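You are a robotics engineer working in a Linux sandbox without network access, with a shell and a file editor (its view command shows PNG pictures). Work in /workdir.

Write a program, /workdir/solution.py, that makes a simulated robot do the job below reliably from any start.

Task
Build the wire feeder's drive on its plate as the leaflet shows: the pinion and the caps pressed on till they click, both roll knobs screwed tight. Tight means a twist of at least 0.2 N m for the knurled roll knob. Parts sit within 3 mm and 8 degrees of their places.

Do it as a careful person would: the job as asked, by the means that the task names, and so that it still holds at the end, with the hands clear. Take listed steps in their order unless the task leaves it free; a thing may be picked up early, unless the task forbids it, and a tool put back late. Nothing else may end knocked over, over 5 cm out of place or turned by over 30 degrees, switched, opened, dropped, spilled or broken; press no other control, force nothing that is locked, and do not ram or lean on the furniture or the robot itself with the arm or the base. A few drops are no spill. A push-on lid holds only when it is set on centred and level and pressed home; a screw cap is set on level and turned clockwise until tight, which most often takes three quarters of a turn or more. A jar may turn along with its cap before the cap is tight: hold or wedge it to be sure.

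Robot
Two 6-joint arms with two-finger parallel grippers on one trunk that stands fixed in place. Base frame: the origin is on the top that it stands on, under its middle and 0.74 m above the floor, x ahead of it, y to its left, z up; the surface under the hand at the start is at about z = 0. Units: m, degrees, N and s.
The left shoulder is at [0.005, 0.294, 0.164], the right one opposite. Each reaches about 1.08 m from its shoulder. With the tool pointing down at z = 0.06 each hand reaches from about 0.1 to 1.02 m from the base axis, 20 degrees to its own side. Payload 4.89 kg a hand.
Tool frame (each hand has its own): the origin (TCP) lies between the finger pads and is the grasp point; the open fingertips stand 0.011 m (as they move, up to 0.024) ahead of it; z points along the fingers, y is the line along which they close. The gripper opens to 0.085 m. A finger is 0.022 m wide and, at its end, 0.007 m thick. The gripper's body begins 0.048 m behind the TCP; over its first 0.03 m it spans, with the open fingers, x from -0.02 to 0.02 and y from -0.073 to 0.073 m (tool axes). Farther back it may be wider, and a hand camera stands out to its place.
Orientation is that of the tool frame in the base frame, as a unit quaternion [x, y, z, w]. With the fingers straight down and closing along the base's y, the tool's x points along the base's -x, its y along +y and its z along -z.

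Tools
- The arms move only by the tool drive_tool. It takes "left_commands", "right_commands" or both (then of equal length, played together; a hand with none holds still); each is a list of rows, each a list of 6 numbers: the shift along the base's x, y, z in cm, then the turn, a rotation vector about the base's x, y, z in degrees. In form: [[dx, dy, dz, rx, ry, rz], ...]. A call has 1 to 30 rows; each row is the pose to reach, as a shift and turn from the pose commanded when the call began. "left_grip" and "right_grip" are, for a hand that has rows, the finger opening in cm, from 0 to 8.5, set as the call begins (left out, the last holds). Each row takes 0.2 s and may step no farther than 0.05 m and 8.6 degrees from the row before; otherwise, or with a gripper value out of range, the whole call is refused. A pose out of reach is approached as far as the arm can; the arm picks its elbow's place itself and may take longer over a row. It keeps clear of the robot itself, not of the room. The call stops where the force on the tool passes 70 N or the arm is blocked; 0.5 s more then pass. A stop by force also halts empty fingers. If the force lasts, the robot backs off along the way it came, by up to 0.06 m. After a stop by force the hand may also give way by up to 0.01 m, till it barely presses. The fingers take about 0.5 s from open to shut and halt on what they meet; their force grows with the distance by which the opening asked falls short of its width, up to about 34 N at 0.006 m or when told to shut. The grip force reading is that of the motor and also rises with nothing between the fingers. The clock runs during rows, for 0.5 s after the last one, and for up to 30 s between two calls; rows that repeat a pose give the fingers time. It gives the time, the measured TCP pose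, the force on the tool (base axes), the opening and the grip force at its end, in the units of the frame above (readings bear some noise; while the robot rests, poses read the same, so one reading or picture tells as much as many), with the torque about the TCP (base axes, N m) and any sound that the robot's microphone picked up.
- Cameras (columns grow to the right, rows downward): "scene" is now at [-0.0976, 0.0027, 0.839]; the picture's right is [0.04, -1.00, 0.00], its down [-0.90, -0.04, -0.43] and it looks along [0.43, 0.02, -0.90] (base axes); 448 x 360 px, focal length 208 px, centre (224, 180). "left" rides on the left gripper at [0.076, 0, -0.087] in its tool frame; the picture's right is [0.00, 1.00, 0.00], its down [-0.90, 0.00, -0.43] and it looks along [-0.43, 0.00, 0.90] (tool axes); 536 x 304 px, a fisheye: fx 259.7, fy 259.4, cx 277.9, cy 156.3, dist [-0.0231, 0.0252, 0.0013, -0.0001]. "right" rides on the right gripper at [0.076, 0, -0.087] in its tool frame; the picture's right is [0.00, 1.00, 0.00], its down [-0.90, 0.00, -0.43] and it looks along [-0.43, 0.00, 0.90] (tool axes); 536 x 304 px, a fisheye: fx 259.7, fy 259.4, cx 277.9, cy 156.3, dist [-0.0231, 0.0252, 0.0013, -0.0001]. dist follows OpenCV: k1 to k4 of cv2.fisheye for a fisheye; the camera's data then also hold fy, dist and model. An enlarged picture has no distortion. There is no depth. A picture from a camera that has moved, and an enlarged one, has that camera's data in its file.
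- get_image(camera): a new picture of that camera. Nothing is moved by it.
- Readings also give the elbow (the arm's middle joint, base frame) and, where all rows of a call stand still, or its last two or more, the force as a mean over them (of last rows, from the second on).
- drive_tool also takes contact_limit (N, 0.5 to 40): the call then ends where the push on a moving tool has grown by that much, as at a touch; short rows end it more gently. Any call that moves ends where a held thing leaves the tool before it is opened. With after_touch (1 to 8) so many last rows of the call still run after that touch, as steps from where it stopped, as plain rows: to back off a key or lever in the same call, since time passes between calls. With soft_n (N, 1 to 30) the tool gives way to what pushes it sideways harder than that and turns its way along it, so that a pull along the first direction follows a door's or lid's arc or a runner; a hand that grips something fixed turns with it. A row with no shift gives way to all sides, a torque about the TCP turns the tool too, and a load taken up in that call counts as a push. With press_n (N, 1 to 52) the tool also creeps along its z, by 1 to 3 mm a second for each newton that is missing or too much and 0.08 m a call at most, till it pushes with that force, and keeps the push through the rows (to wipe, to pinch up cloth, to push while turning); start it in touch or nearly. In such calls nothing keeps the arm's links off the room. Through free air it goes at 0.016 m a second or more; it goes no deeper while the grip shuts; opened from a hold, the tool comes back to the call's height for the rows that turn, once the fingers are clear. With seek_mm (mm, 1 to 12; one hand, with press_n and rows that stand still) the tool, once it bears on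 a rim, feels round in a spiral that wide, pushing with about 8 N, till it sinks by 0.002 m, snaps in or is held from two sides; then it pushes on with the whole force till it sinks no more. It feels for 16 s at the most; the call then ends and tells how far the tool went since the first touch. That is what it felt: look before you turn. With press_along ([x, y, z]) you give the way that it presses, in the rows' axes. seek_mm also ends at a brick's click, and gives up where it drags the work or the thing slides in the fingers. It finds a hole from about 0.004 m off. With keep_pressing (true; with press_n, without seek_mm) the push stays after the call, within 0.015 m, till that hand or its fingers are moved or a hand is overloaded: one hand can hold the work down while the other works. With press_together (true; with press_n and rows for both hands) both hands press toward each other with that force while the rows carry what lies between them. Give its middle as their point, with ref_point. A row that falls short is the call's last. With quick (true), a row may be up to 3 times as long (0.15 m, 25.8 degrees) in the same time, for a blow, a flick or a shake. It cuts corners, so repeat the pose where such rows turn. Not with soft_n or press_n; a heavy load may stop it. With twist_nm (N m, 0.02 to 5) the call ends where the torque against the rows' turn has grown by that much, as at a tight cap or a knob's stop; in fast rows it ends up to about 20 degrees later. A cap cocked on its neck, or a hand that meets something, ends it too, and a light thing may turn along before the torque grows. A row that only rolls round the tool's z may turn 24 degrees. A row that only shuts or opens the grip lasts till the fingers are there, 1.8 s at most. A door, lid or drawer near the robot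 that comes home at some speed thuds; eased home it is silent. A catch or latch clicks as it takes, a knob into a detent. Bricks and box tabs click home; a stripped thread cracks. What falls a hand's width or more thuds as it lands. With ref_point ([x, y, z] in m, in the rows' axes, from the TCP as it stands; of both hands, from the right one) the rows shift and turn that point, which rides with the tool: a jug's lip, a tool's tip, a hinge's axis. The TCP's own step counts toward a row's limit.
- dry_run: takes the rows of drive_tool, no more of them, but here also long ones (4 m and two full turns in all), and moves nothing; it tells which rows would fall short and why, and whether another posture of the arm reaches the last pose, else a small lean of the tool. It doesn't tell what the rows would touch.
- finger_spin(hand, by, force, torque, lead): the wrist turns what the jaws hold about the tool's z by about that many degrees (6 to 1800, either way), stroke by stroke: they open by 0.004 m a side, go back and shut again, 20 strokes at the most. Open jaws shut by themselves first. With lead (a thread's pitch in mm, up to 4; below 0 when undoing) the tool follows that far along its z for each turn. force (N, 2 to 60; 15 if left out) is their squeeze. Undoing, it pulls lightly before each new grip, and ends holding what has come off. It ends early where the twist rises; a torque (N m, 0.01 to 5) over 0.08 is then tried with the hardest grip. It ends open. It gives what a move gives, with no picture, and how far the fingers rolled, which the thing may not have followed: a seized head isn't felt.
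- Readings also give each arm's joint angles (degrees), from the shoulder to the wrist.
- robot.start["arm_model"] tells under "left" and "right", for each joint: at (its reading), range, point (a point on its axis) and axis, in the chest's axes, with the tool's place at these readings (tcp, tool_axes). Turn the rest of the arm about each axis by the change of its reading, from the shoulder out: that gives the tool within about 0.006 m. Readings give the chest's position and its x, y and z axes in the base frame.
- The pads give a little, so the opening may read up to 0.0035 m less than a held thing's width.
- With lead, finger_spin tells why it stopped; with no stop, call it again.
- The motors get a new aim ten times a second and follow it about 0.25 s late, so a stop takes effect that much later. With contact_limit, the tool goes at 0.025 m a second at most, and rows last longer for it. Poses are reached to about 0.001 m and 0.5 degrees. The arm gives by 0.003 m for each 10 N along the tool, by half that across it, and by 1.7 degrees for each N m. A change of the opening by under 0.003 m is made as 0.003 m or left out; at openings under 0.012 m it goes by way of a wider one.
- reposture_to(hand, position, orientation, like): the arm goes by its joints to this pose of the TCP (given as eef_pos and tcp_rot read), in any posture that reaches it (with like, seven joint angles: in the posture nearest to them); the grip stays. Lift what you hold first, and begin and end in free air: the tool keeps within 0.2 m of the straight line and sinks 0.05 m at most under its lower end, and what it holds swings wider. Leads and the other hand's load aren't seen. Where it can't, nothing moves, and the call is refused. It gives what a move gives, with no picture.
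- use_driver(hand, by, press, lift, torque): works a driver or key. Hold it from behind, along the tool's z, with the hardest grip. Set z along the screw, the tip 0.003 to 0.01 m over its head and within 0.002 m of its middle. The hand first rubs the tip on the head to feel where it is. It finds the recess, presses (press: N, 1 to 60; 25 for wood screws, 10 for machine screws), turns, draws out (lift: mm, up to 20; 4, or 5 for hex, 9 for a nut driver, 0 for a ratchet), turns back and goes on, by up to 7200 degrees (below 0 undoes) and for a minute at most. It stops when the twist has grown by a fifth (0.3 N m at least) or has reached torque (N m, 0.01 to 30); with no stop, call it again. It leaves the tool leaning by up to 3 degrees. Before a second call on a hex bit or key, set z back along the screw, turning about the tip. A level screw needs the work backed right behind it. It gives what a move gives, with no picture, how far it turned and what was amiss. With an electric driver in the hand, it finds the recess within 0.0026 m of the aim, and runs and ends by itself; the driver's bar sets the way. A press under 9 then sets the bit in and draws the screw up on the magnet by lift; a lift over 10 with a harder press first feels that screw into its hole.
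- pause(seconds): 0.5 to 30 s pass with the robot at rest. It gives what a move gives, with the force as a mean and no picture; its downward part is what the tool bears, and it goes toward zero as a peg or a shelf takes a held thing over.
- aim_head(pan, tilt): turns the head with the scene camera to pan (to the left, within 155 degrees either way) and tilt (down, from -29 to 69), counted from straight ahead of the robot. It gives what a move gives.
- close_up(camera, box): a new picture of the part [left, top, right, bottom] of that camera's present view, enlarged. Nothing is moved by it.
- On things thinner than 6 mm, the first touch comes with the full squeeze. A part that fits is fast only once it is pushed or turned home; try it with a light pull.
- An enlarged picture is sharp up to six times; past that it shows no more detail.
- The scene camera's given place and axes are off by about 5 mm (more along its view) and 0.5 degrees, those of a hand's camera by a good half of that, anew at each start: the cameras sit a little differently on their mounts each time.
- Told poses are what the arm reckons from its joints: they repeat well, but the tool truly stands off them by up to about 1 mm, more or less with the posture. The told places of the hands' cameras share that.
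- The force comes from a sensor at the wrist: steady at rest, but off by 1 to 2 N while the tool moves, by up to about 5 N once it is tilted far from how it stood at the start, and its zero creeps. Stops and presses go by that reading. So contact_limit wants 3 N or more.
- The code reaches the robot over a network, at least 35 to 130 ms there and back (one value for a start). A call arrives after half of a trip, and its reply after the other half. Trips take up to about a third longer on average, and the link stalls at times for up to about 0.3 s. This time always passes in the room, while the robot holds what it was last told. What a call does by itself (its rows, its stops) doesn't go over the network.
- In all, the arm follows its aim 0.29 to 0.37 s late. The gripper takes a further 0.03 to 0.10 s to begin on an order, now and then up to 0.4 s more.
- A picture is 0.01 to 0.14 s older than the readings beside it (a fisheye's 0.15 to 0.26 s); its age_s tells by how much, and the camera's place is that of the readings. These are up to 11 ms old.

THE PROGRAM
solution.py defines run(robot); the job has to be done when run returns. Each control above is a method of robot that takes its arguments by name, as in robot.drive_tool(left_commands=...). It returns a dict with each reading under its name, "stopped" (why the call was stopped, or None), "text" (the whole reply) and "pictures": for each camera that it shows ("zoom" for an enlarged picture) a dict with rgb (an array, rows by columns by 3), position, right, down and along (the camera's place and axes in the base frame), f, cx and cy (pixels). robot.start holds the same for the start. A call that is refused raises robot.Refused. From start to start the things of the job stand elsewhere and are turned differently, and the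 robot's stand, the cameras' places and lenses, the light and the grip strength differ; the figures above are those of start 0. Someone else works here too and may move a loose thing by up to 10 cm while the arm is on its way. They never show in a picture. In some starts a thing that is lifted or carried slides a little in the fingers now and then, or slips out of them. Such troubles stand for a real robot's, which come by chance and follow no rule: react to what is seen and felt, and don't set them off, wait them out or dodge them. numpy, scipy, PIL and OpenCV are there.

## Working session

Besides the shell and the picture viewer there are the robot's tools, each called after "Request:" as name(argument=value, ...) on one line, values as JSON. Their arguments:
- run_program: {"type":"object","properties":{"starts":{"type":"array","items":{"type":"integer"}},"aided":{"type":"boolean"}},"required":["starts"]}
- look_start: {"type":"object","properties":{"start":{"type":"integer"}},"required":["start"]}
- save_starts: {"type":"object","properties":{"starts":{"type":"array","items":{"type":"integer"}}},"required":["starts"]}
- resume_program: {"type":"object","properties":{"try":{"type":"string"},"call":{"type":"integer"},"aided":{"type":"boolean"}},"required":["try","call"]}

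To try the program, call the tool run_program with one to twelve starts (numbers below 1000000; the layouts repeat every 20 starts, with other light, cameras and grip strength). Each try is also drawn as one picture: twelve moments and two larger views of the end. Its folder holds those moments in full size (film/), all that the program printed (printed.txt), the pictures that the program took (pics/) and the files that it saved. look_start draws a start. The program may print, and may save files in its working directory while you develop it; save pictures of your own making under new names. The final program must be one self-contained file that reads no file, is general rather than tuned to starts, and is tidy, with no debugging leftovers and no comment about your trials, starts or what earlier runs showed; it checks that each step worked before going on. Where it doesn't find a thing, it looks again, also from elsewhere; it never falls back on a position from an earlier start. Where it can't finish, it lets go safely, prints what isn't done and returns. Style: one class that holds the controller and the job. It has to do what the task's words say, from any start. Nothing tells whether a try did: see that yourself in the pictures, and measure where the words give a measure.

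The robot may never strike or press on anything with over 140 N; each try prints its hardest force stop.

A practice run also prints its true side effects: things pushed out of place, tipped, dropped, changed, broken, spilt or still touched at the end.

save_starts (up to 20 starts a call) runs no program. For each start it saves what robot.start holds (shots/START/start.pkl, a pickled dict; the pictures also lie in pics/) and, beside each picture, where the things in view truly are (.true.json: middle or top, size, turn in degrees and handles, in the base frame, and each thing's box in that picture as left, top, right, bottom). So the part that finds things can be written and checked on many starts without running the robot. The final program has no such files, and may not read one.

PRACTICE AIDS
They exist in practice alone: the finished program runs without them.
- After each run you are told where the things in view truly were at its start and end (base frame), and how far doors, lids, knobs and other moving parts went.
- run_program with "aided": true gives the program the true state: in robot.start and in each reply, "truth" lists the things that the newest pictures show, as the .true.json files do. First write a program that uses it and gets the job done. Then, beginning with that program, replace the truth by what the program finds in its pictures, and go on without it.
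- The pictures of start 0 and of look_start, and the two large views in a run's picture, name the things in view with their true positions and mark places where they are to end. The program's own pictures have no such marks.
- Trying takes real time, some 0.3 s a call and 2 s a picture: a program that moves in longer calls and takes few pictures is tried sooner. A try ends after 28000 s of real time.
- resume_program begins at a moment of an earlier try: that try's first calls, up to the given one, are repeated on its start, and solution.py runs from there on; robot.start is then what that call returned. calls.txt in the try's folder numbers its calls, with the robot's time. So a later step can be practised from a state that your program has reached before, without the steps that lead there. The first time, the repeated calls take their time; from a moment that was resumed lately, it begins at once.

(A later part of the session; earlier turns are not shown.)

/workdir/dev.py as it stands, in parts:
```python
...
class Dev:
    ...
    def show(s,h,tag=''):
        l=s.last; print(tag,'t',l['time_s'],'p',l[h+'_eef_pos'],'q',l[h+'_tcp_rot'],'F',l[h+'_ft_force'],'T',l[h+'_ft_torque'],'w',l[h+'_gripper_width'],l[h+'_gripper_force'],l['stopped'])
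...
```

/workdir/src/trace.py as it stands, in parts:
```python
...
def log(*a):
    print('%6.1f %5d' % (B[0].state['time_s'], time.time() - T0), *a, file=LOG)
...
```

Request:
run_program(starts=[1,4,14,15], aided=true)

```text
start 1: the program ran to its end; ended at 880 s after 470 calls; force stops 0; side effects: drive middle is still touched; picture: runs/019_start1/film.png
truly, at the start (base frame, m): centre wire guide middle [0.273, -0.168, 0.014], turned -107.0 degrees; inlet wire guide middle [0.217, 0.223, 0.013], turned -60.0 degrees; outlet wire guide middle [0.142, -0.219, 0.013], turned -123.0 degrees; roll gear middle [0.42, 0.121, 0.005], turned -68.0 degrees; grooved feed roll middle [0.333, 0.238, 0.007], turned -88.0 degrees; plain pressure roll middle [0.315, 0.317, 0.007], turned -95.0 degrees; left pressure arm middle [0.425, 0.212, 0.017], turned -112.0 degrees; spring tensioner middle [0.363, 0.425, 0.012], turned -54.0 degrees; roll gear middle [0.345, -0.16, 0.005], turned -100.0 degrees; grooved feed roll middle [0.354, -0.257, 0.007], turned -89.0 degrees; plain pressure roll middle [0.359, -0.336, 0.007], turned -127.0 degrees; right pressure arm middle [0.435, -0.239, 0.017], turned -84.0 degrees; spring tensioner middle [0.466, -0.395, 0.012], turned -121.0 degrees; motor pinion middle [0.328, 0.145, 0.011], turned -59.0 degrees; knurled roll knob middle [0.256, 0.297, 0.009], turned -65.0 degrees; axle cap middle [0.419, 0.297, 0.007], turned -95.0 degrees
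truly, at the end (base frame, m): centre wire guide middle [0.402, -0.42, 0.305], turned -1.0 degrees; inlet wire guide middle [0.217, 0.223, 0.013], turned -60.0 degrees; outlet wire guide middle [0.31, -0.073, 0.079], turned 90.0 degrees; roll gear middle [0.29, -0.038, 0.071], turned -52.0 degrees; grooved feed roll middle [0.333, 0.238, 0.007], turned -88.0 degrees; plain pressure roll middle [0.315, 0.317, 0.007], turned -95.0 degrees; left pressure arm middle [0.425, 0.212, 0.017], turned -112.0 degrees; spring tensioner middle [0.363, 0.425, 0.012], turned -54.0 degrees; roll gear middle [0.163, 0.012, 0.005], turned -142.0 degrees; grooved feed roll middle [0.354, -0.257, 0.007], turned -89.0 degrees; plain pressure roll middle [0.359, -0.336, 0.007], turned -127.0 degrees; right pressure arm middle [0.435, -0.239, 0.017], turned -84.0 degrees; spring tensioner middle [0.466, -0.395, 0.012], turned -121.0 degrees; motor pinion middle [0.268, 0.0, 0.077], turned -24.0 degrees; knurled roll knob middle [0.256, 0.297, 0.009], turned -65.0 degrees; axle cap middle [0.419, 0.297, 0.007], turned -95.0 degrees
motor pinion: it slipped out of the fingers
left roll gear: it slipped out of the fingers
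right roll gear: it slipped out of the fingers
right roll gear: the fingers cannot get at it
outlet guide: it slipped out of the fingers
outlet guide: it slipped out of the fingers
centre guide: it slipped out of the fingers
centre guide: the hand was held up on its way
centre guide: it slipped out of the fingers
centre guide: the hand was held up on its way
centre guide: the hand was held up on its way
gave up centre guide
Stopped: the hand was held up on its way
Not done: centre guide, inlet guide, left pressure arm, right pressure arm, left spring tensioner, right spring tensioner, left feed roll, right feed roll, left pressure roll, right pressure roll, left roll knob, right roll knob, left axle cap, right axle cap, left pivot cap, right pivot cap

start 4: the program ran to its end; ended at 898 s after 461 calls; force stops 0; side effects: none; picture: runs/019_start4/film.png
truly, at the start (base frame, m): centre wire guide middle [0.303, -0.209, 0.014], turned -100.0 degrees; inlet wire guide middle [0.224, 0.187, 0.013], turned -112.0 degrees; outlet wire guide middle [0.216, -0.182, 0.013], turned -103.0 degrees; roll gear middle [0.334, 0.176, 0.005], turned -93.0 degrees; grooved feed roll middle [0.353, 0.27, 0.007], turned -93.0 degrees; plain pressure roll middle [0.356, 0.337, 0.007], turned -96.0 degrees; left pressure arm middle [0.44, 0.246, 0.017], turned -89.0 degrees; spring tensioner middle [0.456, 0.397, 0.012], turned -62.0 degrees; roll gear middle [0.421, -0.053, 0.005], turned -116.0 degrees; grooved feed roll middle [0.349, -0.259, 0.007], turned -91.0 degrees; plain pressure roll middle [0.328, -0.323, 0.007], turned -84.0 degrees; right pressure arm middle [0.426, -0.242, 0.017], turned -82.0 degrees; spring tensioner middle [0.343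, -0.4, 0.012], turned -71.0 degrees; motor pinion middle [0.175, 0.118, 0.011], turned -122.0 degrees; knurled roll knob middle [0.214, 0.242, 0.009], turned -60.0 degrees; axle cap middle [0.298, 0.311, 0.007], turned -56.0 degrees
truly, at the end (base frame, m): centre wire guide middle [0.31, 0.0, 0.08], turned -90.0 degrees; inlet wire guide middle [0.31, 0.072, 0.079], turned -90.0 degrees; outlet wire guide middle [0.31, -0.072, 0.079], turned 90.0 degrees; roll gear middle [0.29, 0.038, 0.071], turned -166.0 degrees; grooved feed roll middle [0.353, 0.27, 0.007], turned -93.0 degrees; plain pressure roll middle [0.356, 0.337, 0.007], turned -96.0 degrees; left pressure arm middle [0.44, 0.246, 0.017], turned -89.0 degrees; spring tensioner middle [0.456, 0.397, 0.012], turned -62.0 degrees; roll gear middle [0.16, 0.075, 0.005], turned 122.0 degrees; grooved feed roll middle [0.35, -0.258, 0.007], turned -92.0 degrees; plain pressure roll middle [0.328, -0.323, 0.007], turned -84.0 degrees; right pressure arm middle [0.426, -0.242, 0.017], turned -82.0 degrees; spring tensioner middle [0.343, -0.4, 0.012], turned -71.0 degrees; motor pinion middle [0.268, 0.0, 0.077], turned -119.0 degrees; knurled roll knob middle [0.214, 0.242, 0.009], turned -60.0 degrees; axle cap middle [0.298, 0.311, 0.007], turned -56.0 degrees
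motor pinion: it slipped out of the fingers
left roll gear: it slipped out of the fingers
right roll gear: it slipped out of the fingers
right roll gear: the fingers cannot get at it
right roll gear: it is not in the fingers
right roll gear: it is not in the fingers
right roll gear: the fingers cannot get at it
gave up right roll gear
outlet guide: it slipped out of the fingers
centre guide: it slipped out of the fingers
inlet guide: it slipped out of the fingers
Stopped: practice limit
Not done: left pressure arm, right pressure arm, left spring tensioner, right spring tensioner, left feed roll, right feed roll, left pressure roll, right pressure roll, left roll knob, right roll knob, left axle cap, right axle cap, left pivot cap, right pivot cap

start 14: the program ran to its end; ended at 1285 s after 707 calls; force stops 0; side effects: none; picture: runs/019_start14/film.png
truly, at the start (base frame, m): centre wire guide middle [0.337, -0.151, 0.014], turned -69.0 degrees; inlet wire guide middle [0.153, 0.166, 0.013], turned -115.0 degrees; outlet wire guide middle [0.173, -0.169, 0.013], turned -63.0 degrees; roll gear middle [0.348, 0.134, 0.005], turned -92.0 degrees; grooved feed roll middle [0.356, 0.251, 0.007], turned -79.0 degrees; plain pressure roll middle [0.34, 0.314, 0.007], turned -83.0 degrees; left pressure arm middle [0.446, 0.208, 0.017], turned -109.0 degrees; spring tensioner middle [0.483, 0.392, 0.012], turned -98.0 degrees; roll gear middle [0.217, -0.052, 0.005], turned -106.0 degrees; grooved feed roll middle [0.322, -0.27, 0.007], turned -85.0 degrees; plain pressure roll middle [0.319, -0.34, 0.007], turned -87.0 degrees; right pressure arm middle [0.414, -0.232, 0.017], turned -85.0 degrees; spring tensioner middle [0.392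, -0.384, 0.012], turned -109.0 degrees; motor pinion middle [0.181, 0.093, 0.011], turned -87.0 degrees; knurled roll knob middle [0.257, 0.313, 0.009], turned -77.0 degrees; axle cap middle [0.423, 0.314, 0.007], turned -110.0 degrees
truly, at the end (base frame, m): centre wire guide middle [0.31, 0.0, 0.08], turned -90.0 degrees; inlet wire guide middle [0.31, 0.073, 0.079], turned -90.0 degrees; outlet wire guide middle [0.31, -0.073, 0.079], turned 90.0 degrees; roll gear middle [0.26, 0.197, 0.005], turned 161.0 degrees; grooved feed roll middle [0.356, 0.251, 0.007], turned -79.0 degrees; plain pressure roll middle [0.34, 0.314, 0.007], turned -83.0 degrees; left pressure arm middle [0.446, 0.208, 0.017], turned -109.0 degrees; spring tensioner middle [0.483, 0.392, 0.012], turned -98.0 degrees; roll gear middle [0.29, 0.038, 0.071], turned -55.0 degrees; grooved feed roll middle [0.322, -0.27, 0.007], turned -85.0 degrees; plain pressure roll middle [0.319, -0.34, 0.007], turned -87.0 degrees; right pressure arm middle [0.414, -0.232, 0.017], turned -85.0 degrees; spring tensioner middle [0.392, -0.384, 0.012], turned -109.0 degrees; motor pinion middle [0.268, 0.0, 0.077], turned -87.0 degrees; knurled roll knob middle [0.257, 0.313, 0.009], turned -77.0 degrees; axle cap middle [0.423, 0.314, 0.007], turned -110.0 degrees
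motor pinion: it slipped out of the fingers
left roll gear: it slipped out of the fingers
left roll gear: it slipped out of the fingers
left roll gear: the fingers cannot get at it
left roll gear: something is in the fingers' way
right roll gear: it slipped out of the fingers
right roll gear: it is no longer where it was seen
right roll gear: it is no longer where it was seen
gave up right roll gear
outlet guide: it slipped out of the fingers
centre guide: it slipped out of the fingers
centre guide: it slipped out of the fingers
inlet guide: it slipped out of the fingers
solution.py:677: RuntimeWarning: Mean of empty slice.
  * min(1.0, 3 * on_mask(view, ~outlines, edges).mean()))
  ret = ret.dtype.type(ret / rcount)
Stopped: practice limit
Not done: left pressure arm, right pressure arm, left spring tensioner, right spring tensioner, left feed roll, right feed roll, left pressure roll, right pressure roll, left roll knob, right roll knob, left axle cap, right axle cap, left pivot cap, right pivot cap

start 15: the program ran to its end; ended at 1234 s after 684 calls; force stops 0; side effects: none; picture: runs/019_start15/film.png
truly, at the start (base frame, m): centre wire guide middle [0.294, -0.184, 0.014], turned -98.0 degrees; inlet wire guide middle [0.153, 0.168, 0.013], turned -58.0 degrees; outlet wire guide middle [0.361, -0.149, 0.013], turned -61.0 degrees; roll gear middle [0.431, 0.088, 0.005], turned -85.0 degrees; grooved feed roll middle [0.314, 0.241, 0.007], turned -105.0 degrees; plain pressure roll middle [0.34, 0.339, 0.007], turned -116.0 degrees; left pressure arm middle [0.418, 0.221, 0.017], turned -109.0 degrees; spring tensioner middle [0.405, 0.408, 0.012], turned -86.0 degrees; roll gear middle [0.21, -0.059, 0.005], turned -69.0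 degrees; grooved feed roll middle [0.328, -0.239, 0.007], turned -105.0 degrees; plain pressure roll middle [0.323, -0.307, 0.007], turned -112.0 degrees; right pressure arm middle [0.445, -0.192, 0.017], turned -69.0 degrees; spring tensioner middle [0.43, -0.285, 0.012], turned -94.0 degrees; motor pinion middle [0.176, 0.045, 0.011], turned -108.0 degrees; knurled roll knob middle [0.155, 0.327, 0.009], turned -77.0 degrees; axle cap middle [0.492, 0.283, 0.007], turned -106.0 degrees
truly, at the end (base frame, m): centre wire guide middle [0.31, 0.0, 0.08], turned 90.0 degrees; inlet wire guide middle [0.135, 0.12, 0.013], turned -170.0 degrees; outlet wire guide middle [0.31, -0.072, 0.079], turned 90.0 degrees; roll gear middle [0.29, -0.038, 0.071], turned -156.0 degrees; grooved feed roll middle [0.314, 0.241, 0.007], turned -105.0 degrees; plain pressure roll middle [0.34, 0.339, 0.007], turned -116.0 degrees; left pressure arm middle [0.418, 0.221, 0.017], turned -109.0 degrees; spring tensioner middle [0.405, 0.408, 0.012], turned -86.0 degrees; roll gear middle [0.051, -0.051, 0.005], turned 3.0 degrees; grooved feed roll middle [0.328, -0.239, 0.007], turned -105.0 degrees; plain pressure roll middle [0.323, -0.307, 0.007], turned -112.0 degrees; right pressure arm middle [0.445, -0.192, 0.017], turned -69.0 degrees; spring tensioner middle [0.431, -0.28, 0.012], turned -97.0 degrees; motor pinion middle [0.268, 0.0, 0.077], turned -142.0 degrees; knurled roll knob middle [0.155, 0.327, 0.009], turned -77.0 degrees; axle cap middle [0.492, 0.283, 0.007], turned -106.0 degrees
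motor pinion: it slipped out of the fingers
left roll gear: it slipped out of the fingers
left roll gear: something is in the fingers' way
left roll gear: it is no longer where it was seen
right roll gear: it is no longer where it was seen
right roll gear: it is not in the fingers
right roll gear: it is no longer where it was seen
right roll gear: it slipped out of the fingers
outlet guide: it slipped out of the fingers
centre guide: it slipped out of the fingers
centre guide: it slipped out of the fingers
centre guide: it slipped out of the fingers
inlet guide: it slipped out of the fingers
inlet guide: the hand was held up on its way
inlet guide: the hand was held up on its way
inlet guide: the hand was held up on its way
inlet guide: the hand was held up on its way
gave up inlet guide
Stopped: practice limit
Not done: left pressure arm, right pressure arm, left spring tensioner, right spring tensioner, left feed roll, right feed roll, left pressure roll, right pressure roll, left roll knob, right roll knob, left axle cap, right axle cap, left pivot cap, right pivot cap
```

```bash
cd /workdir; cat > show.sh <<'EOF'
#!/bin/sh
# show.sh run from to
sed -e 's/np.float64//g; s/np.int64//g' $1/log.txt | awk -v a=${2:-0} -v b=${3:-99999} '$1>=a && $1<=b' | grep -vE "${4:-^$}" | sed -e "s/'ODD'.*/ODD/; s/['(),]//g; s/  */ /g" | cut -c1-${5:-190}
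EOF
chmod +x show.sh; ./show.sh runs/019_start1 60 9999 "feel_down|observe"
```

```text
 60.3 75 look_at left [200.0 320.0 0.0] [232.5 297.3 176.9 -35.5 -28.0] True
 67.2 84 look_at right [200.0 -320.0 0.0] [232.3 -299.0 177.4 35.8 -28.0] True
 72.6 91 look_at right [420.0 40.0 0.0] [444.7 70.2 176.2 51.5 -28.0] True
 77.0 96 look_at right [220.0 20.0 0.0] [217.5 8.4 180.9 70.4 -11.9] True
 84.8 105 look_at left [220.0 500.0 0.0] [255.6 517.9 177.7 26.9 -27.6] True
 91.1 112 look_at right [220.0 -500.0 0.0] [254.1 -518.6 176.9 -26.9 -28.0] True
 98.6 121 look_at left [220.0 80.0 0.0] [199.0 122.9 174.9 -64.5 -0.1] True
 98.6 121 survey 20 [] cpu 8.3
 100.0 122 SEAT 0 motor pinion
 104.1 129 look_at left [325.8 145.5 10.8] [415.6 136.7 157.1 -5.8 -45.0] True
 104.1 129 find motor pinion [327.2 144.7 10.8] tilt 0.0 score 0.75 truth [0.8 0.3 0.2] 0 None
 104.1 132 plan_fitting [327.2 144.7 35.8 -60.0 0.0] 1.8 0.022
 110.9 138 locate pick o17 q 0.87 shift [-0.4 0.4 -0.0] yaw 1.4 tilt 0.0 truth [1.3 -0.1 0.2] 0 None
 118.6 146 pick 0.022
 121.4 150 STAGED DROP motor pinion 0.14 [320.2 128.7 153.5 -58.4 -0.0]
 123.2 152 call drive_tool None thud None [320.0 128.2 153.0] [-0.1 -0.1 0.5] 0.034
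 126.1 154 !! call RuntimeError it slipped out of the fingers
 127.3 156 let_go 
 129.8 162 look_at left [320.0 128.2 133.0] [313.6 136.0 181.1 -48.6 -11.8] True cpu 2.7
 129.8 162 recover cpu 2.7
 138.0 173 look_at left [319.1 127.5 10.8] [365.7 137.0 175.2 -168.3 -0.2] True cpu 3.0
 148.4 188 look_at left [319.9 129.1 10.8] [273.0 135.8 174.6 -8.5 -0.2] True cpu 3.0
 148.4 188 examine none cpu 3.0
 154.9 202 survey 20 [] cpu 4.6
 164.2 215 look_at left [320.4 129.7 10.8] [358.9 246.8 133.7 71.9 -58.1] True cpu 2.8
 171.0 225 look_at left [320.4 130.3 12.7] [323.8 121.1 180.4 111.7 -12.1] True cpu 2.6
 171.0 226 examine motor pinion [319.2 127.9 10.8] tilt 0.0 score 0.77 truth [0.8 0.1 0.2] 0 None cpu 2.9
 171.0 226 find motor pinion [319.2 127.9 10.8] tilt 0.0 score 0.77 truth [0.8 0.1 0.2] 0 None cpu 16.2
 171.0 231 plan_fitting [319.2 127.9 35.8 -80.0 0.0] 1.7 0.022
 183.9 241 locate pick o25 q 0.90 shift [0.2 0.2 -0.0] yaw 1.7 tilt 0.0 truth [0.6 -0.1 0.2] 0 None
 191.6 251 pick 0.022
 197.2 263 locate aim o26 q 0.81 shift [-0.3 -0.3 -0.4] yaw -0.2 tilt 0.3 truth [0.6 -0.2 1.4] 0 None
 197.2 263 aim [268.0 -0.0 102.0 -47.7 -0.3] 7.3
 206.1 277 call drive_tool 30 snap None [268.1 -0.3 100.0] [-6.1 4.6 31.5] 0.0215
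 211.7 286 locate seated o27 q 0.95 shift [-0.1 0.1 0.6] yaw 0.0 tilt 0.3 truth [0.6 0.1 -0.0] 0 None
 211.7 286 seated True
 213.0 287 SEAT 1 left roll gear
 220.8 297 look_at right [347.3 -159.6 5.0] [339.4 -168.7 180.5 42.1 -12.0] True
 220.8 297 find roll gear [345.1 -159.8 5.0] tilt 0.0 score 0.9 truth [-0.1 -0.2 -0.0] 0 None
 220.8 300 plan_fitting [345.1 -159.8 25.3 50.0 0.0] 3.7 0.039
 225.9 304 locate pick o29 q 0.81 shift [0.8 0.4 -0.1] yaw 8.1 tilt 0.0 truth [-0.9 -0.7 0.1] 0 None
 233.6 314 pick 0.0387
 236.7 319 STAGED DROP left roll gear 0.32 [327.6 -95.7 143.5 58.4 0.2]
 241.6 323 !! call RuntimeError it slipped out of the fingers
 242.8 324 let_go 
 245.5 332 look_at right [328.0 -95.8 123.2] [322.1 -105.3 267.1 50.6 -12.3] True cpu 2.3
 245.5 332 recover cpu 2.3
 251.1 341 look_at right [315.0 -224.2 12.7] [276.3 -254.3 174.3 37.6 0.2] True cpu 1.8
 256.9 351 look_at right [311.9 -230.1 13.2] [410.4 -157.6 134.4 36.8 -58.1] True cpu 2.1
 256.9 351 examine roll gear [315.8 -227.7 5.0] tilt 0.0 score 0.58 truth [-0.8 -1.3 0.0] 0 None cpu 2.6
 256.9 351 find roll gear [315.8 -227.7 5.0] tilt 0.0 score 0.58 truth [-0.8 -1.3 0.0] 0 None cpu 4.4
 256.9 356 plan_fitting [315.8 -227.7 25.3 0.0 0.0] 3.9 0.039
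 265.2 361 locate pick o33 q 0.86 shift [-0.0 -0.7 -0.1] yaw -0.6 tilt 0.0 truth [-0.8 -0.6 0.1] 0 None
 272.9 371 pick 0.0393
 278.8 381 locate aim o34 q 0.82 shift [-0.2 0.1 0.9] yaw -0.2 tilt 0.3 truth [0.4 0.0 -0.6] 0 None
 278.8 381 aim [290.5 39.8 91.0 76.3 0.4] 2.0
 287.1 392 call drive_tool 10 None None [290.4 39.5 91.4] [-0.2 0.5 0.5] 0.0393
 291.3 398 locate seated o35 q 0.84 shift [-0.0 0.0 0.4] yaw -0.1 tilt 0.3 truth [-0.4 -1.1 -0.9] 0 None
 291.3 398 seated True
 292.5 399 SEAT 2 right roll gear
 301.2 411 look_at left [417.6 120.9 5.0] [448.2 95.4 176.6 -39.8 -28.1] True cpu 2.0
 306.6 420 look_at left [418.4 121.2 12.1] [410.5 167.3 175.4 -79.9 0.0] True cpu 1.9
 306.6 421 examine roll gear [418.9 121.7 5.0] tilt 0.0 score 0.62 truth [1.1 -0.7 0.0] 0 None cpu 2.4
 306.6 421 find roll gear [418.9 121.7 5.0] tilt 0.0 score 0.62 truth [1.1 -0.7 0.0] 0 None cpu 4.4
 306.6 425 plan_fitting [418.9 121.7 25.3 20.0 0.0] 3.6 0.039
 315.6 431 locate pick o38 q 0.91 shift [0.2 -1.6 -0.1] yaw 4.6 tilt 0.0 truth [0.9 0.9 0.1] 0 None
 323.2 439 pick 0.0393
 326.9 444 STAGED DROP right roll gear 0.44 [363.4 51.6 143.1 -21.4 0.1]
 331.9 448 !! call RuntimeError it slipped out of the fingers
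 333.0 449 let_go 
 333.0 449 recover 
 337.9 457 look_at left [376.8 108.4 85.8] [383.0 117.0 180.9 -124.5 -12.0] True cpu 1.7
 344.0 466 look_at left [378.3 114.4 85.8] [343.8 147.3 175.0 -43.8 0.1] True cpu 2.0
 344.0 466 examine roll gear [372.4 105.8 55.3] tilt 74.3 score 0.43 truth [-9.4 -55.8 18.7] 8 None cpu 2.3
 344.0 466 find roll gear [372.4 105.8 55.3] tilt 74.3 score 0.43 truth [-9.4 -55.8 18.7] 8 None cpu 4.0
 344.0 466 plan_fitting none
 344.0 473 plan_moving none cpu 6.7
 356.0 488 plan_moving none cpu 6.7
 363.9 493 let_go 
 363.9 493 recover 
 369.0 502 look_at left [355.8 64.8 85.9] [434.6 -30.0 219.2 -50.0 -57.7] True cpu 2.0
 376.0 512 look_at left [355.8 64.8 85.9] [315.1 41.8 260.9 29.9 -0.1] True cpu 1.6
 376.0 512 examine roll gear [362.6 50.2 73.2] tilt 3.1 score 0.36 truth [0.4 -0.2 0.8] 8 None cpu 2.1
 376.0 512 find roll gear [362.6 50.2 73.2] tilt 3.1 score 0.36 truth [0.4 -0.2 0.8] 8 None cpu 4.1
 376.0 512 plan_fitting none
 376.0 518 plan_moving [362.6 50.2 91.0 -121.7 0.0] -1.2 0.039 0.01 cpu 3.2
 388.5 527 locate pick o43 q 0.92 shift [0.1 0.6 -0.1] yaw 6.5 tilt 7.6 truth [0.5 -0.4 1.0] 8 None
 397.6 536 pick 0.0393
 397.6 537 spare_place [157.0 117.0 24.0 -40.0 7.0] 3.2
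 409.4 553 set_aside [157.1 116.7 68.4 -40.0 7.0]
 413.4 560 look_at left [342.1 32.0 86.0] [336.4 39.9 267.0 -53.8 -12.1] True cpu 2.2
 419.0 568 look_at left [342.1 32.0 86.0] [414.7 -67.4 219.4 -53.9 -57.9] True cpu 2.1
 419.0 568 examine none cpu 2.2
 419.0 570 reaches NO [[198.0 -39.1 219.1 -138.6 -58.0]]
 426.0 577 look_at left [290.4 42.2 86.2] [246.2 25.1 261.0 21.4 0.0] True cpu 1.8
 434.5 587 look_at left [281.6 37.2 85.4] [260.0 -84.0 219.8 -99.5 -58.3] True cpu 2.1
 434.5 587 examine roll gear [288.5 37.7 71.7] tilt 1.0 score 0.4 truth [1.5 0.3 -0.7] 0 None cpu 2.6
 434.5 587 find roll gear [288.5 37.7 71.7] tilt 1.0 score 0.4 truth [1.5 0.3 -0.7] 0 None cpu 8.8
 434.5 587 plan_fitting none
 434.5 591 plan_moving [288.5 37.7 89.5 -87.0 0.0] -0.1 0.039 0.01
 442.1 596 locate pick o48 q 0.88 shift [0.7 1.1 -0.1] yaw 10.1 tilt 1.3 truth [0.8 -0.8 -0.6] 0 None
 451.1 605 pick 0.0387
 451.1 606 spare_place [161.9 12.8 23.0 -60.0 1.0] 0.0
 462.3 618 set_aside [162.2 12.8 68.4 -59.9 1.1]
 465.4 624 look_at left [161.0 110.8 12.0] [157.3 120.7 180.2 -71.8 -12.0] True
 470.0 630 look_at left [157.7 119.1 11.8] [196.2 1.8 133.4 -72.3 -57.9] True
 470.0 630 examine roll gear [158.1 116.3 5.0] tilt 0.0 score 0.6 truth [0.9 -0.3 0.0] 0 None cpu 1.8
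 470.0 630 find roll gear [158.1 116.3 5.0] tilt 0.0 score 0.6 truth [0.9 -0.3 0.0] 0 None cpu 2.8
 470.0 633 plan_fitting [158.1 116.3 25.3 -50.0 0.0] 4.0 0.039
 477.4 638 locate pick o51 q 0.91 shift [0.2 0.2 -0.1] yaw 8.5 tilt 0.0 truth [0.7 -0.5 0.1] 0 None
 485.1 645 pick 0.0393
 490.5 652 locate aim o52 q 0.94 shift [-0.9 -0.2 -0.6] yaw 0.1 tilt 0.5 truth [0.6 0.1 0.9] 0 None
 490.5 652 aim [290.2 -38.2 90.1 -74.6 0.9] 1.9
 497.6 658 call drive_tool 10 None None [290.0 -38.0 92.5] [-0.3 4.5 1.2] 0.0393
 500.0 661 call drive_tool 10 None None [289.9 -38.2 90.2] [-2.2 6.2 8.7] 0.0393
 505.0 666 locate seated o53 q 0.94 shift [-0.1 -0.1 0.4] yaw -0.1 tilt 0.4 truth [0.8 0.4 0.1] 0 None
 505.0 666 seated True
 506.2 667 SEAT 3 outlet guide
 514.7 673 look_at right [142.0 -217.9 12.9] [138.4 -229.0 180.5 68.0 -12.1] True
 514.7 673 find outlet guide [141.9 -217.6 12.9] tilt 0.0 score 0.68 truth [0.1 -1.4 0.1] 0 -1.0
 514.7 673 plan_fitting none
 514.7 673 plan_moving [148.2 -207.5 30.9 58.0 -15.0] 1.2 0.016 0.01
 517.9 677 locate pick o55 q 0.85 shift [-0.1 -0.2 -0.0] yaw 0.8 tilt 0.0 truth [0.1 -1.1 0.1] 0 -1.8
 526.3 684 !! call RuntimeError it slipped out of the fingers
 526.3 684 !! pick RuntimeError it slipped out of the fingers
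 527.5 685 let_go 
 530.1 691 look_at right [145.2 -211.9 56.3] [141.9 -222.8 180.6 67.8 -11.8] True cpu 2.5
 530.1 691 recover cpu 2.5
 536.2 699 look_at right [140.3 -217.1 12.9] [186.1 -104.1 133.7 68.4 -58.3] True cpu 2.6
 536.2 701 reaches NO [[37.5 -152.7 133.8 148.2 -58.0]]
 543.7 709 look_at right [140.7 -217.9 11.0] [260.3 -243.7 134.1 -11.7 -58.1] True cpu 2.7
 543.7 709 examine outlet guide [140.5 -217.6 12.9] tilt 0.0 score 0.75 truth [-0.5 -0.4 0.1] 0 -1.9 cpu 3.0
 543.7 709 find outlet guide [140.5 -217.6 12.9] tilt 0.0 score 0.75 truth [-0.5 -0.4 0.1] 0 -1.9 cpu 5.6
 543.7 709 plan_fitting none
 543.7 711 plan_moving [148.7 -204.6 29.5 57.9 -28.0] 0.6 0.016 0.01
 551.4 717 locate pick o59 q 0.93 shift [-0.0 0.1 -0.0] yaw -1.4 tilt 0.0 truth [-0.3 -0.6 0.1] 0 -0.5
 559.1 724 pick 0.016
 559.1 724 spare_place [165.4 -123.9 29.7 40.0 -27.9] 0.1
 568.5 734 set_aside [165.6 -124.1 74.5 39.7 -27.9]
 572.0 741 look_at right [152.7 -134.7 12.9] [150.7 -145.4 180.8 72.2 -12.0] True cpu 2.7
 578.3 749 look_at right [153.0 -133.0 12.9] [191.0 -17.5 133.7 71.9 -58.1] True cpu 2.8
 578.3 750 examine outlet guide [152.8 -134.5 12.9] tilt 0.0 score 0.72 truth [0.2 -0.5 0.1] 0 -0.1 cpu 3.1
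 578.3 750 find outlet guide [152.8 -134.5 12.9] tilt 0.0 score 0.72 truth [0.2 -0.5 0.1] 0 -0.1 cpu 5.9
 578.3 752 plan_fitting [158.6 -129.6 36.5 40.1 0.0] 3.9 0.016
 586.1 757 locate pick o62 q 0.92 shift [-0.0 0.3 -0.0] yaw -0.3 tilt 0.0 truth [0.3 -0.8 0.1] 0 0.2
 593.7 765 pick 0.016
 596.5 768 STAGED DROP outlet guide 0.25 [192.3 -117.6 97.7 10.8 -0.2]
 601.4 772 !! call RuntimeError it slipped out of the fingers
 602.6 773 let_go 
 606.5 780 look_at right [192.4 -118.1 77.5] [188.9 -128.8 180.6 66.6 -11.7] True cpu 2.4
 606.5 780 recover cpu 2.4
 612.6 789 look_at right [184.5 -118.8 12.9] [232.1 -6.6 133.7 67.4 -58.1] True cpu 2.7
 620.1 801 look_at right [183.5 -120.0 12.2] [302.7 -146.9 133.9 -12.2 -58.1] True cpu 2.5
 620.1 801 examine outlet guide [183.5 -119.6 12.9] tilt 0.0 score 0.75 truth [0.5 -0.4 0.1] 0 -0.2 cpu 2.8
 620.1 801 find outlet guide [183.5 -119.6 12.9] tilt 0.0 score 0.75 truth [0.5 -0.4 0.1] 0 -0.2 cpu 5.5
 620.1 804 plan_fitting [190.9 -117.7 36.5 14.2 0.0] 3.7 0.016
 627.4 810 locate pick o66 q 0.89 shift [0.4 0.3 -0.0] yaw 0.3 tilt 0.0 truth [0.1 -0.6 0.1] 0 -0.4
 635.8 819 pick 0.016
 643.3 832 locate aim o67 q 0.75 shift [-0.8 0.0 -5.3] yaw -0.0 tilt 0.3 truth [0.7 -0.3 1.9] 2 -0.3
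 643.3 832 aim [310.2 -79.4 107.4 -89.7 0.0] 8.0
 653.5 846 locate seated o68 q 0.83 shift [0.1 0.0 -0.2] yaw 0.3 tilt 0.2 truth [-0.0 -1.7 0.1] 0 -0.5
 653.5 846 seated True
 654.8 847 SEAT 4 centre guide
 661.6 856 look_at right [271.8 -166.7 13.4] [265.8 -176.2 180.6 50.0 -11.9] True
 661.6 856 find centre guide [273.4 -165.8 13.4] tilt 0.0 score 0.75 truth [-0.4 -2.2 0.6] 0 -180.0
 661.6 857 plan_fitting [273.4 -165.8 37.5 73.0 0.0] 3.5 0.012
 665.4 861 locate pick o70 q 0.94 shift [-0.0 -0.6 0.0] yaw -0.0 tilt 0.0 truth [-0.4 -1.6 0.6] 0 -180.0
 673.1 870 pick 0.012
 675.5 873 STAGED DROP centre guide 0.27 [283.4 -122.6 155.7 77.3 -0.3]
 677.2 875 call drive_tool None thud None [283.5 -122.3 155.2] [-0.2 0.4 0.1] 0.024
 680.2 879 !! call RuntimeError it slipped out of the fingers
 681.4 880 let_go 
 684.1 887 look_at right [283.5 -122.3 135.2] [277.3 -132.1 180.4 53.2 -12.3] True cpu 2.3
 684.1 887 recover cpu 2.3
 691.9 897 look_at right [285.3 -119.2 12.1] [333.9 -123.6 175.2 173.3 -0.1] True
 697.1 906 look_at right [281.2 -122.4 11.6] [160.7 -107.5 132.9 173.3 -57.9] True cpu 3.4
 697.1 907 examine centre guide [283.0 -122.2 13.6] tilt 178.0 score 0.84 truth [0.0 -1.8 0.4] 0 179.6 cpu 3.6
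 697.1 907 find centre guide [283.0 -122.2 13.6] tilt 178.0 score 0.84 truth [0.0 -1.8 0.4] 0 179.6 cpu 4.9
 697.1 907 plan_fitting none
 697.1 911 reaches NO [[280.9 -131.1 29.2 77.3 28.0]]
 697.1 912 reaches NO [[282.7 -127.3 28.8 87.3 37.0]]
 697.1 914 plan_moving [282.5 -131.3 29.2 87.3 28.0] -15.3 0.012 0.01 cpu 2.0
 705.1 916 !! travel RuntimeError the hand was held up on its way
 705.1 916 !! pick RuntimeError the hand was held up on its way
 706.3 917 let_go 
 706.3 917 reaches NO [[174.4 4.2 133.8 75.1 -58.0]]
 706.3 918 reaches NO [[102.5 -142.4 174.4 35.1 0.0]]
 709.8 923 look_at right [141.8 -113.4 152.2] [23.6 -144.1 133.7 194.9 -57.8] True cpu 1.5
 709.8 923 recover cpu 1.5
 716.9 933 look_at right [283.1 -121.7 13.4] [286.9 -170.2 174.7 93.2 -0.1] True cpu 2.5
 724.2 941 look_at right [282.6 -120.9 10.9] [369.2 -101.6 158.0 13.2 -45.3] True
 724.2 942 examine centre guide [283.2 -122.6 13.4] tilt 0.0 score 0.75 truth [-0.2 -1.4 0.6] 0 179.3 cpu 1.7
 724.2 942 find centre guide [283.2 -122.6 13.4] tilt 0.0 score 0.75 truth [-0.2 -1.4 0.6] 0 179.3 cpu 4.2
 724.2 942 plan_fitting none
 724.2 944 plan_moving [282.1 -127.6 33.8 77.7 15.0] -0.1 0.012 0.01
 731.0 948 locate pick o77 q 0.94 shift [0.2 -0.0 0.0] yaw -0.6 tilt 0.0 truth [-0.3 -1.4 0.6] 0 179.9
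 738.7 955 pick 0.012
 738.7 955 spare_place [256.2 -197.4 34.3 0.0 15.0] 0.3
 740.7 957 !! call RuntimeError it slipped out of the fingers
 740.7 957 !! travel RuntimeError it slipped out of the fingers
 740.7 957 !! set_aside RuntimeError it slipped out of the fingers
 741.9 958 let_go 
 744.8 964 look_at right [281.9 -129.6 132.6] [275.9 -139.6 181.0 52.8 -11.8] True cpu 2.3
 744.8 964 recover cpu 2.3
 750.6 972 look_at right [293.6 -187.8 11.5] [380.5 -102.3 133.2 44.5 -58.0] True cpu 2.9
 758.7 982 look_at right [296.4 -186.0 12.2] [325.1 -225.2 174.6 124.6 0.1] True cpu 2.2
 758.7 982 examine centre guide [293.7 -188.2 6.6] tilt 93.9 score 0.85 truth [-0.7 -1.8 -0.6] 90 -178.7 cpu 2.4
 758.7 982 find centre guide [293.7 -188.2 6.6] tilt 93.9 score 0.85 truth [-0.7 -1.8 -0.6] 90 -178.7 cpu 5.2
 758.7 982 plan_fitting none
 758.7 984 plan_moving [289.8 -194.2 27.1 56.7 15.0] -6.2 0.028 0.01
 765.6 988 locate pick o81 q 0.75 shift [-0.9 0.5 -0.4] yaw 4.2 tilt 92.3 truth [-0.7 -1.8 -0.6] 90 177.1
 774.6 995 pick 0.028
 774.6 995 reaches NO [[280.3 -196.8 24.6 0.0 -65.0]]
 774.6 996 spare_place [270.7 -213.9 24.6 -60.0 -65.0] 12.5
 788.7 1006 set_aside [270.4 -213.4 68.9 -60.3 -65.1]
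 796.2 1014 look_at right [260.7 -197.1 14.4] [253.4 -206.4 180.4 47.8 -11.9] True
 801.0 1021 look_at right [263.8 -192.6 11.5] [346.2 -102.3 133.9 48.2 -58.0] True cpu 2.2
 801.0 1021 examine centre guide [262.4 -196.5 14.6] tilt 179.0 score 0.74 truth [-1.4 -1.5 -0.6] 180 -0.3 cpu 2.5
 801.0 1021 find centre guide [262.4 -196.5 14.6] tilt 179.0 score 0.74 truth [-1.4 -1.5 -0.6] 180 -0.3 cpu 3.7
 801.0 1021 plan_fitting none
 801.0 1024 plan_moving [267.8 -205.9 26.1 -59.7 -60.0] -13.3 0.028 0.01
 811.1 1030 locate pick o84 q 0.68 shift [-1.4 -0.1 0.0] yaw -0.3 tilt 179.1 truth [0.0 -1.4 -0.7] 180 0.0
 820.2 1038 pick 0.028
 820.2 1038 spare_place [247.6 -192.4 24.8 -20.0 45.0] 74.3
 833.4 1050 set_aside [247.7 -192.6 69.3 -19.6 45.2]
 838.5 1057 look_at right [260.7 -197.1 17.2] [253.7 -205.8 180.8 48.0 -11.8] True
 843.5 1065 look_at right [263.4 -198.6 11.9] [346.8 -109.9 133.9 47.1 -58.2] True cpu 2.4
 843.5 1065 examine centre guide [263.8 -198.1 6.4] tilt 93.5 score 0.8 truth [-0.8 -0.9 -0.4] 90 -89.9 cpu 2.7
 843.5 1065 find centre guide [263.8 -198.1 6.4] tilt 93.5 score 0.8 truth [-0.8 -0.9 -0.4] 90 -89.9 cpu 4.0
 843.5 1065 plan_fitting none
 843.5 1069 plan_moving [266.0 -192.1 28.1 69.9 -28.0] -6.5 0.028 0.01
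 850.8 1073 locate pick o87 q 0.80 shift [-0.2 -0.1 -0.3] yaw -0.3 tilt 92.2 truth [-0.7 -0.8 -0.5] 90 -89.5
 859.9 1082 pick 0.0267
 859.9 1083 spare_place [242.9 -190.9 27.6 -20.0 45.0] 19.3
 864.6 1088 !! travel RuntimeError the hand was held up on its way
 864.6 1088 !! set_aside RuntimeError the hand was held up on its way
 865.8 1090 spare_place [242.9 -190.9 27.6 -20.0 45.0] 19.3
 868.4 1092 !! travel RuntimeError the hand was held up on its way
 868.4 1092 !! set_aside RuntimeError the hand was held up on its way
 868.4 1092 !! let_go RuntimeError the hand was held up on its way
 868.4 1092 !! recover RuntimeError the hand was held up on its way
 868.4 1092 GAVE UP centre guide the centre guide could not be fitted
 869.6 1094 spare_place [242.9 -190.9 27.6 -20.0 45.0] 19.3
 872.2 1096 !! travel RuntimeError the hand was held up on its way
 872.2 1096 !! set_aside RuntimeError the hand was held up on its way
 872.2 1096 !! let_go RuntimeError the hand was held up on its way
 873.3 1098 spare_place [242.9 -190.9 27.6 -20.0 45.0] 19.3
 875.9 1101 !! travel RuntimeError the hand was held up on its way
 875.9 1101 !! set_aside RuntimeError the hand was held up on its way
 875.9 1101 !! let_go RuntimeError the hand was held up on its way
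 879.5 1104 END
```

```bash
cd /workdir && ./show.sh runs/019_start4 0 9999 "feel_down|observe|look_at|find |let_go|recover|aim|seated|thud|plan_fitting none|  pick|set_aside|calibrate" 150 | awk '/SEAT 2/,/SEAT 3/'; echo; ./show.sh runs/019_start14 0 9999 "feel_down|observe|look_at|find |let_go|recover|aim|seated|thud|plan_fitting none|  pick|set_aside|calibrate" 150 | awk '/SEAT 1/,/SEAT 3/'
```

```text
 264.3 367 SEAT 2 right roll gear
 271.8 379 examine roll gear [141.5 89.4 5.0] tilt 0.0 score 0.66 truth [0.5 0.6 0.0] 0 None cpu 1.5
 271.8 384 plan_fitting [141.5 89.4 25.3 -50.0 0.0] 4.0 0.039
 279.2 389 locate pick o33 q 0.90 shift [0.2 0.4 -0.1] yaw 0.3 tilt 0.0 truth [0.3 0.1 0.1] 0 None
 288.9 401 STAGED DROP right roll gear 0.14 [159.3 75.6 78.5 -53.0 -0.0]
 293.8 406 !! call RuntimeError it slipped out of the fingers
 297.7 415 reaches NO [[198.3 -43.7 133.6 -103.9 -58.0]]
 304.2 423 examine roll gear [233.9 69.5 51.6] tilt 80.0 score 0.39 truth [56.1 -31.5 19.4] 0 None cpu 1.5
 304.2 430 plan_moving none cpu 6.9
 316.4 446 plan_moving none cpu 6.8
 331.1 461 reaches NO [[351.3 146.1 219.7 62.8 -58.0]]
 337.2 469 examine none cpu 2.3
 347.9 480 reaches NO [[451.1 198.1 133.6 34.8 -58.0]]
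 354.6 489 examine roll gear [341.1 118.0 82.6] tilt 55.0 score 0.35 truth [-51.1 -80.0 -11.6] 0 None cpu 2.8
 354.6 505 plan_moving [338.3 112.7 97.4 -117.5 0.0] -15.2 0.039 0.01 cpu 9.0
 369.6 513 locate pick o40 q 0.36 shift [-0.7 -0.2 0.1] yaw 5.2 tilt 55.9 truth [-50.4 -79.8 -11.6] 0 None
 378.9 520 !! pick RuntimeError it is not in the fingers
 383.9 528 reaches NO [[376.7 160.1 133.6 23.4 -58.0]]
 388.1 534 examine roll gear [263.0 112.8 87.7] tilt 73.8 score 0.65 truth [27.0 -74.8 -16.7] 0 None
 388.1 535 plan_moving [263.0 105.8 100.8 -90.2 -28.0] -0.9 0.039 0.01
 393.9 540 locate pick o43 q 0.44 shift [5.3 -0.8 0.0] yaw 2.7 tilt 74.0 truth [21.7 -74.0 -16.7] 0 None
 403.1 548 !! pick RuntimeError it is not in the fingers
 407.1 557 reaches NO [[197.3 -33.1 133.6 -103.5 -58.0]]
 413.8 564 examine roll gear [231.1 64.9 53.9] tilt 86.1 score 0.52 truth [58.9 -26.9 17.1] 0 None
 413.8 570 plan_moving none cpu 6.9
 425.8 586 plan_moving none cpu 6.9
 425.8 586 GAVE UP right roll gear the right roll gear could not be fitted
 434.9 592 SEAT 3 outlet guide

 142.4 188 SEAT 1 left roll gear
 144.9 195 plan_fitting [215.1 -52.3 25.3 0.0 0.0] 3.2 0.039
 150.5 201 locate pick o20 q 0.81 shift [1.5 -0.4 0.1] yaw 2.2 tilt 0.0 truth [0.4 0.8 -0.1] 0 None
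 160.7 216 STAGED DROP left roll gear 0.11 [224.2 -42.8 142.9 -9.6 -0.1]
 165.3 221 !! call RuntimeError it slipped out of the fingers
 169.9 230 reaches NO [[227.6 -152.0 133.4 -73.7 -58.0]]
 179.8 244 examine roll gear [194.3 -33.1 5.0] tilt 0.0 score 0.55 truth [-0.3 0.1 0.0] 0 None cpu 1.6
 179.8 264 plan_moving [190.2 -36.5 24.6 -140.0 -15.0] -2.9 0.039 0.01 cpu 15.1
 203.8 283 locate pick o24 q 0.87 shift [-1.1 0.1 0.1] yaw 3.2 tilt 0.0 truth [0.9 0.1 -0.1] 0 None
 211.0 293 spare_place [265.5 196.1 25.2 -20.0 -14.9] 0.1
 215.9 300 !! call RuntimeError it slipped out of the fingers
 215.9 300 !! travel RuntimeError it slipped out of the fingers
 220.5 309 reaches NO [[192.5 -113.6 157.7 -110.1 -45.0]]
 227.1 317 examine roll gear [230.2 -46.9 58.4] tilt 75.2 score 0.35 truth [18.8 212.9 -53.4] 0 None
 227.1 324 plan_moving none cpu 7.1
 239.8 342 plan_moving none cpu 7.3
 265.4 374 examine none
 289.0 407 examine roll gear [226.6 61.3 58.1] tilt 66.0 score 0.39 truth [22.4 104.7 -53.1] 0 None cpu 1.5
 289.0 410 plan_moving [224.6 61.3 74.0 0.7 -15.0] -2.5 0.039 0.01
 293.6 414 locate pick o34 q 0.64 shift [4.6 -0.5 -0.0] yaw -0.6 tilt 67.7 truth [17.8 105.2 -53.0] 0 None
 297.7 418 !! pick RuntimeError something is in the fingers way
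 306.9 434 examine roll gear [248.4 165.0 5.0] tilt 0.0 score 0.64 truth [0.6 1.0 0.0] 0 None cpu 1.8
 306.9 437 plan_fitting [248.4 165.0 25.3 -40.0 0.0] 3.9 0.039
 314.2 442 locate pick o37 q 0.88 shift [-0.1 0.3 0.1] yaw 2.9 tilt 0.0 truth [0.7 0.7 -0.1] 0 None
 339.1 473 SEAT 2 right roll gear
 346.9 486 examine none cpu 2.2
 353.3 495 reaches NO [[262.4 -91.9 219.4 -135.7 -58.0]]
 358.3 502 examine none cpu 2.1
 371.1 519 examine roll gear [348.4 132.9 5.0] tilt 0.0 score 0.47 truth [-0.4 1.1 0.0] 0 None cpu 2.0
 371.1 543 plan_moving [349.1 137.1 25.8 80.0 -28.0] -3.1 0.039 0.01 cpu 15.0
 392.5 551 locate pick o46 q 0.94 shift [-0.6 0.6 0.1] yaw 10.3 tilt 0.0 truth [0.2 0.5 -0.1] 0 None
 400.3 560 spare_place [264.9 195.2 25.6 -20.0 -27.9] 0.3
 421.3 590 examine none cpu 1.9
 434.7 607 examine none cpu 2.2
 445.6 621 examine roll gear [261.5 195.7 5.0] tilt 0.0 score 0.61 truth [0.5 1.3 0.0] 0 None cpu 1.9
 445.6 625 plan_fitting [261.5 195.7 25.3 -20.0 0.0] 4.0 0.039
 453.0 629 locate pick o53 q 0.88 shift [-0.3 -0.1 0.1] yaw -0.2 tilt 0.0 truth [0.8 1.4 -0.1] 0 None
 463.4 640 STAGED DROP right roll gear 0.54 [275.5 73.5 143.1 -48.2 0.2]
 467.8 644 !! call RuntimeError it slipped out of the fingers
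 478.2 657 examine roll gear [323.8 109.9 70.1] tilt 70.2 score 0.45 truth [-49.8 -34.9 0.9] 0 None cpu 2.3
 478.2 660 plan_moving [323.8 115.9 84.9 90.1 0.0] -3.9 0.039 0.01
 491.4 668 locate pick o56 q 0.09 shift [2.1 -3.4 -0.0] yaw -0.4 tilt 70.3 truth [-51.9 -31.5 0.9] 0 None
 491.4 668 !! pick RuntimeError it is no longer where it was seen
 504.3 684 examine roll gear [273.5 74.8 69.8] tilt 2.0 score 0.38 truth [0.5 0.2 1.2] 0 None cpu 2.2
 504.3 696 plan_moving [268.5 78.2 90.1 -34.1 0.0] -1.9 0.039 0.01 cpu 7.3
 517.5 703 locate pick o59 q 0.95 shift [1.2 -1.1 0.2] yaw 8.0 tilt 1.5 truth [-0.6 1.1 1.0] 0 None
 526.1 712 spare_place [255.8 198.8 26.2 -20.0 -1.4] 0.8
 545.5 736 examine roll gear [314.7 116.8 99.8] tilt 75.0 score 0.47 truth [-24.7 -78.8 -28.8] 0 None cpu 2.1
 545.5 738 plan_moving [314.7 107.2 111.2 -90.1 -40.0] -0.4 0.039 0.01
 553.9 743 locate pick o62 q 0.26 shift [-6.3 -8.1 0.0] yaw 0.6 tilt 74.5 truth [-18.5 -70.6 -28.9] 0 None
 553.9 743 !! pick RuntimeError it is no longer where it was seen
 562.6 757 examine none cpu 2.5
 569.3 765 reaches NO [[401.4 99.3 133.4 -13.0 -58.0]]
 574.4 772 examine none cpu 2.0
 574.4 773 reaches NO [[182.9 -56.2 133.4 -106.3 -58.0]]
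 574.4 776 reaches NO [[219.6 14.3 175.1 93.7 0.0]]
 574.4 776 reaches NO [[192.3 -24.3 157.7 -106.3 -45.0]]
 574.4 778 reaches NO [[188.2 23.8 175.1 53.7 0.0]]
 574.4 780 reaches NO [[217.2 51.6 181.2 93.7 -12.0]]
 574.4 781 reaches NO [[210.4 54.0 181.2 53.7 -12.0]]
 574.4 782 reaches NO [[253.6 -20.0 157.7 -66.3 -45.0]]
 574.4 784 reaches NO [[170.3 51.3 175.1 13.7 0.0]]
 574.4 784 reaches NO [[266.9 -50.4 133.4 -66.3 -58.0]]
 574.4 785 reaches NO [[233.5 25.8 177.1 -66.3 -28.0]]
 574.4 786 reaches NO [[206.3 23.7 177.1 -106.3 -28.0]]
 574.4 787 reaches NO [[253.0 44.9 177.1 -26.3 -28.0]]
 574.4 788 reaches NO [[206.7 60.2 181.2 13.7 -12.0]]
 574.4 788 reaches NO [[184.1 39.6 177.1 -146.3 -28.0]]
 574.4 790 reaches NO [[255.6 72.1 177.1 13.7 -28.0]]
 574.4 790 reaches NO [[198.2 106.2 175.1 -66.3 0.0]]
 574.4 792 reaches NO [[174.3 83.8 175.1 -26.3 0.0]]
 580.5 798 reaches NO [[182.9 -56.2 133.4 -106.3 -58.0]]
 592.8 812 examine none
 606.0 832 examine none cpu 2.1
 618.4 849 examine none
 629.2 866 examine none cpu 2.0
 629.2 866 GAVE UP right roll gear no roll gear is to be seen
 633.4 870 SEAT 3 outlet guide
```

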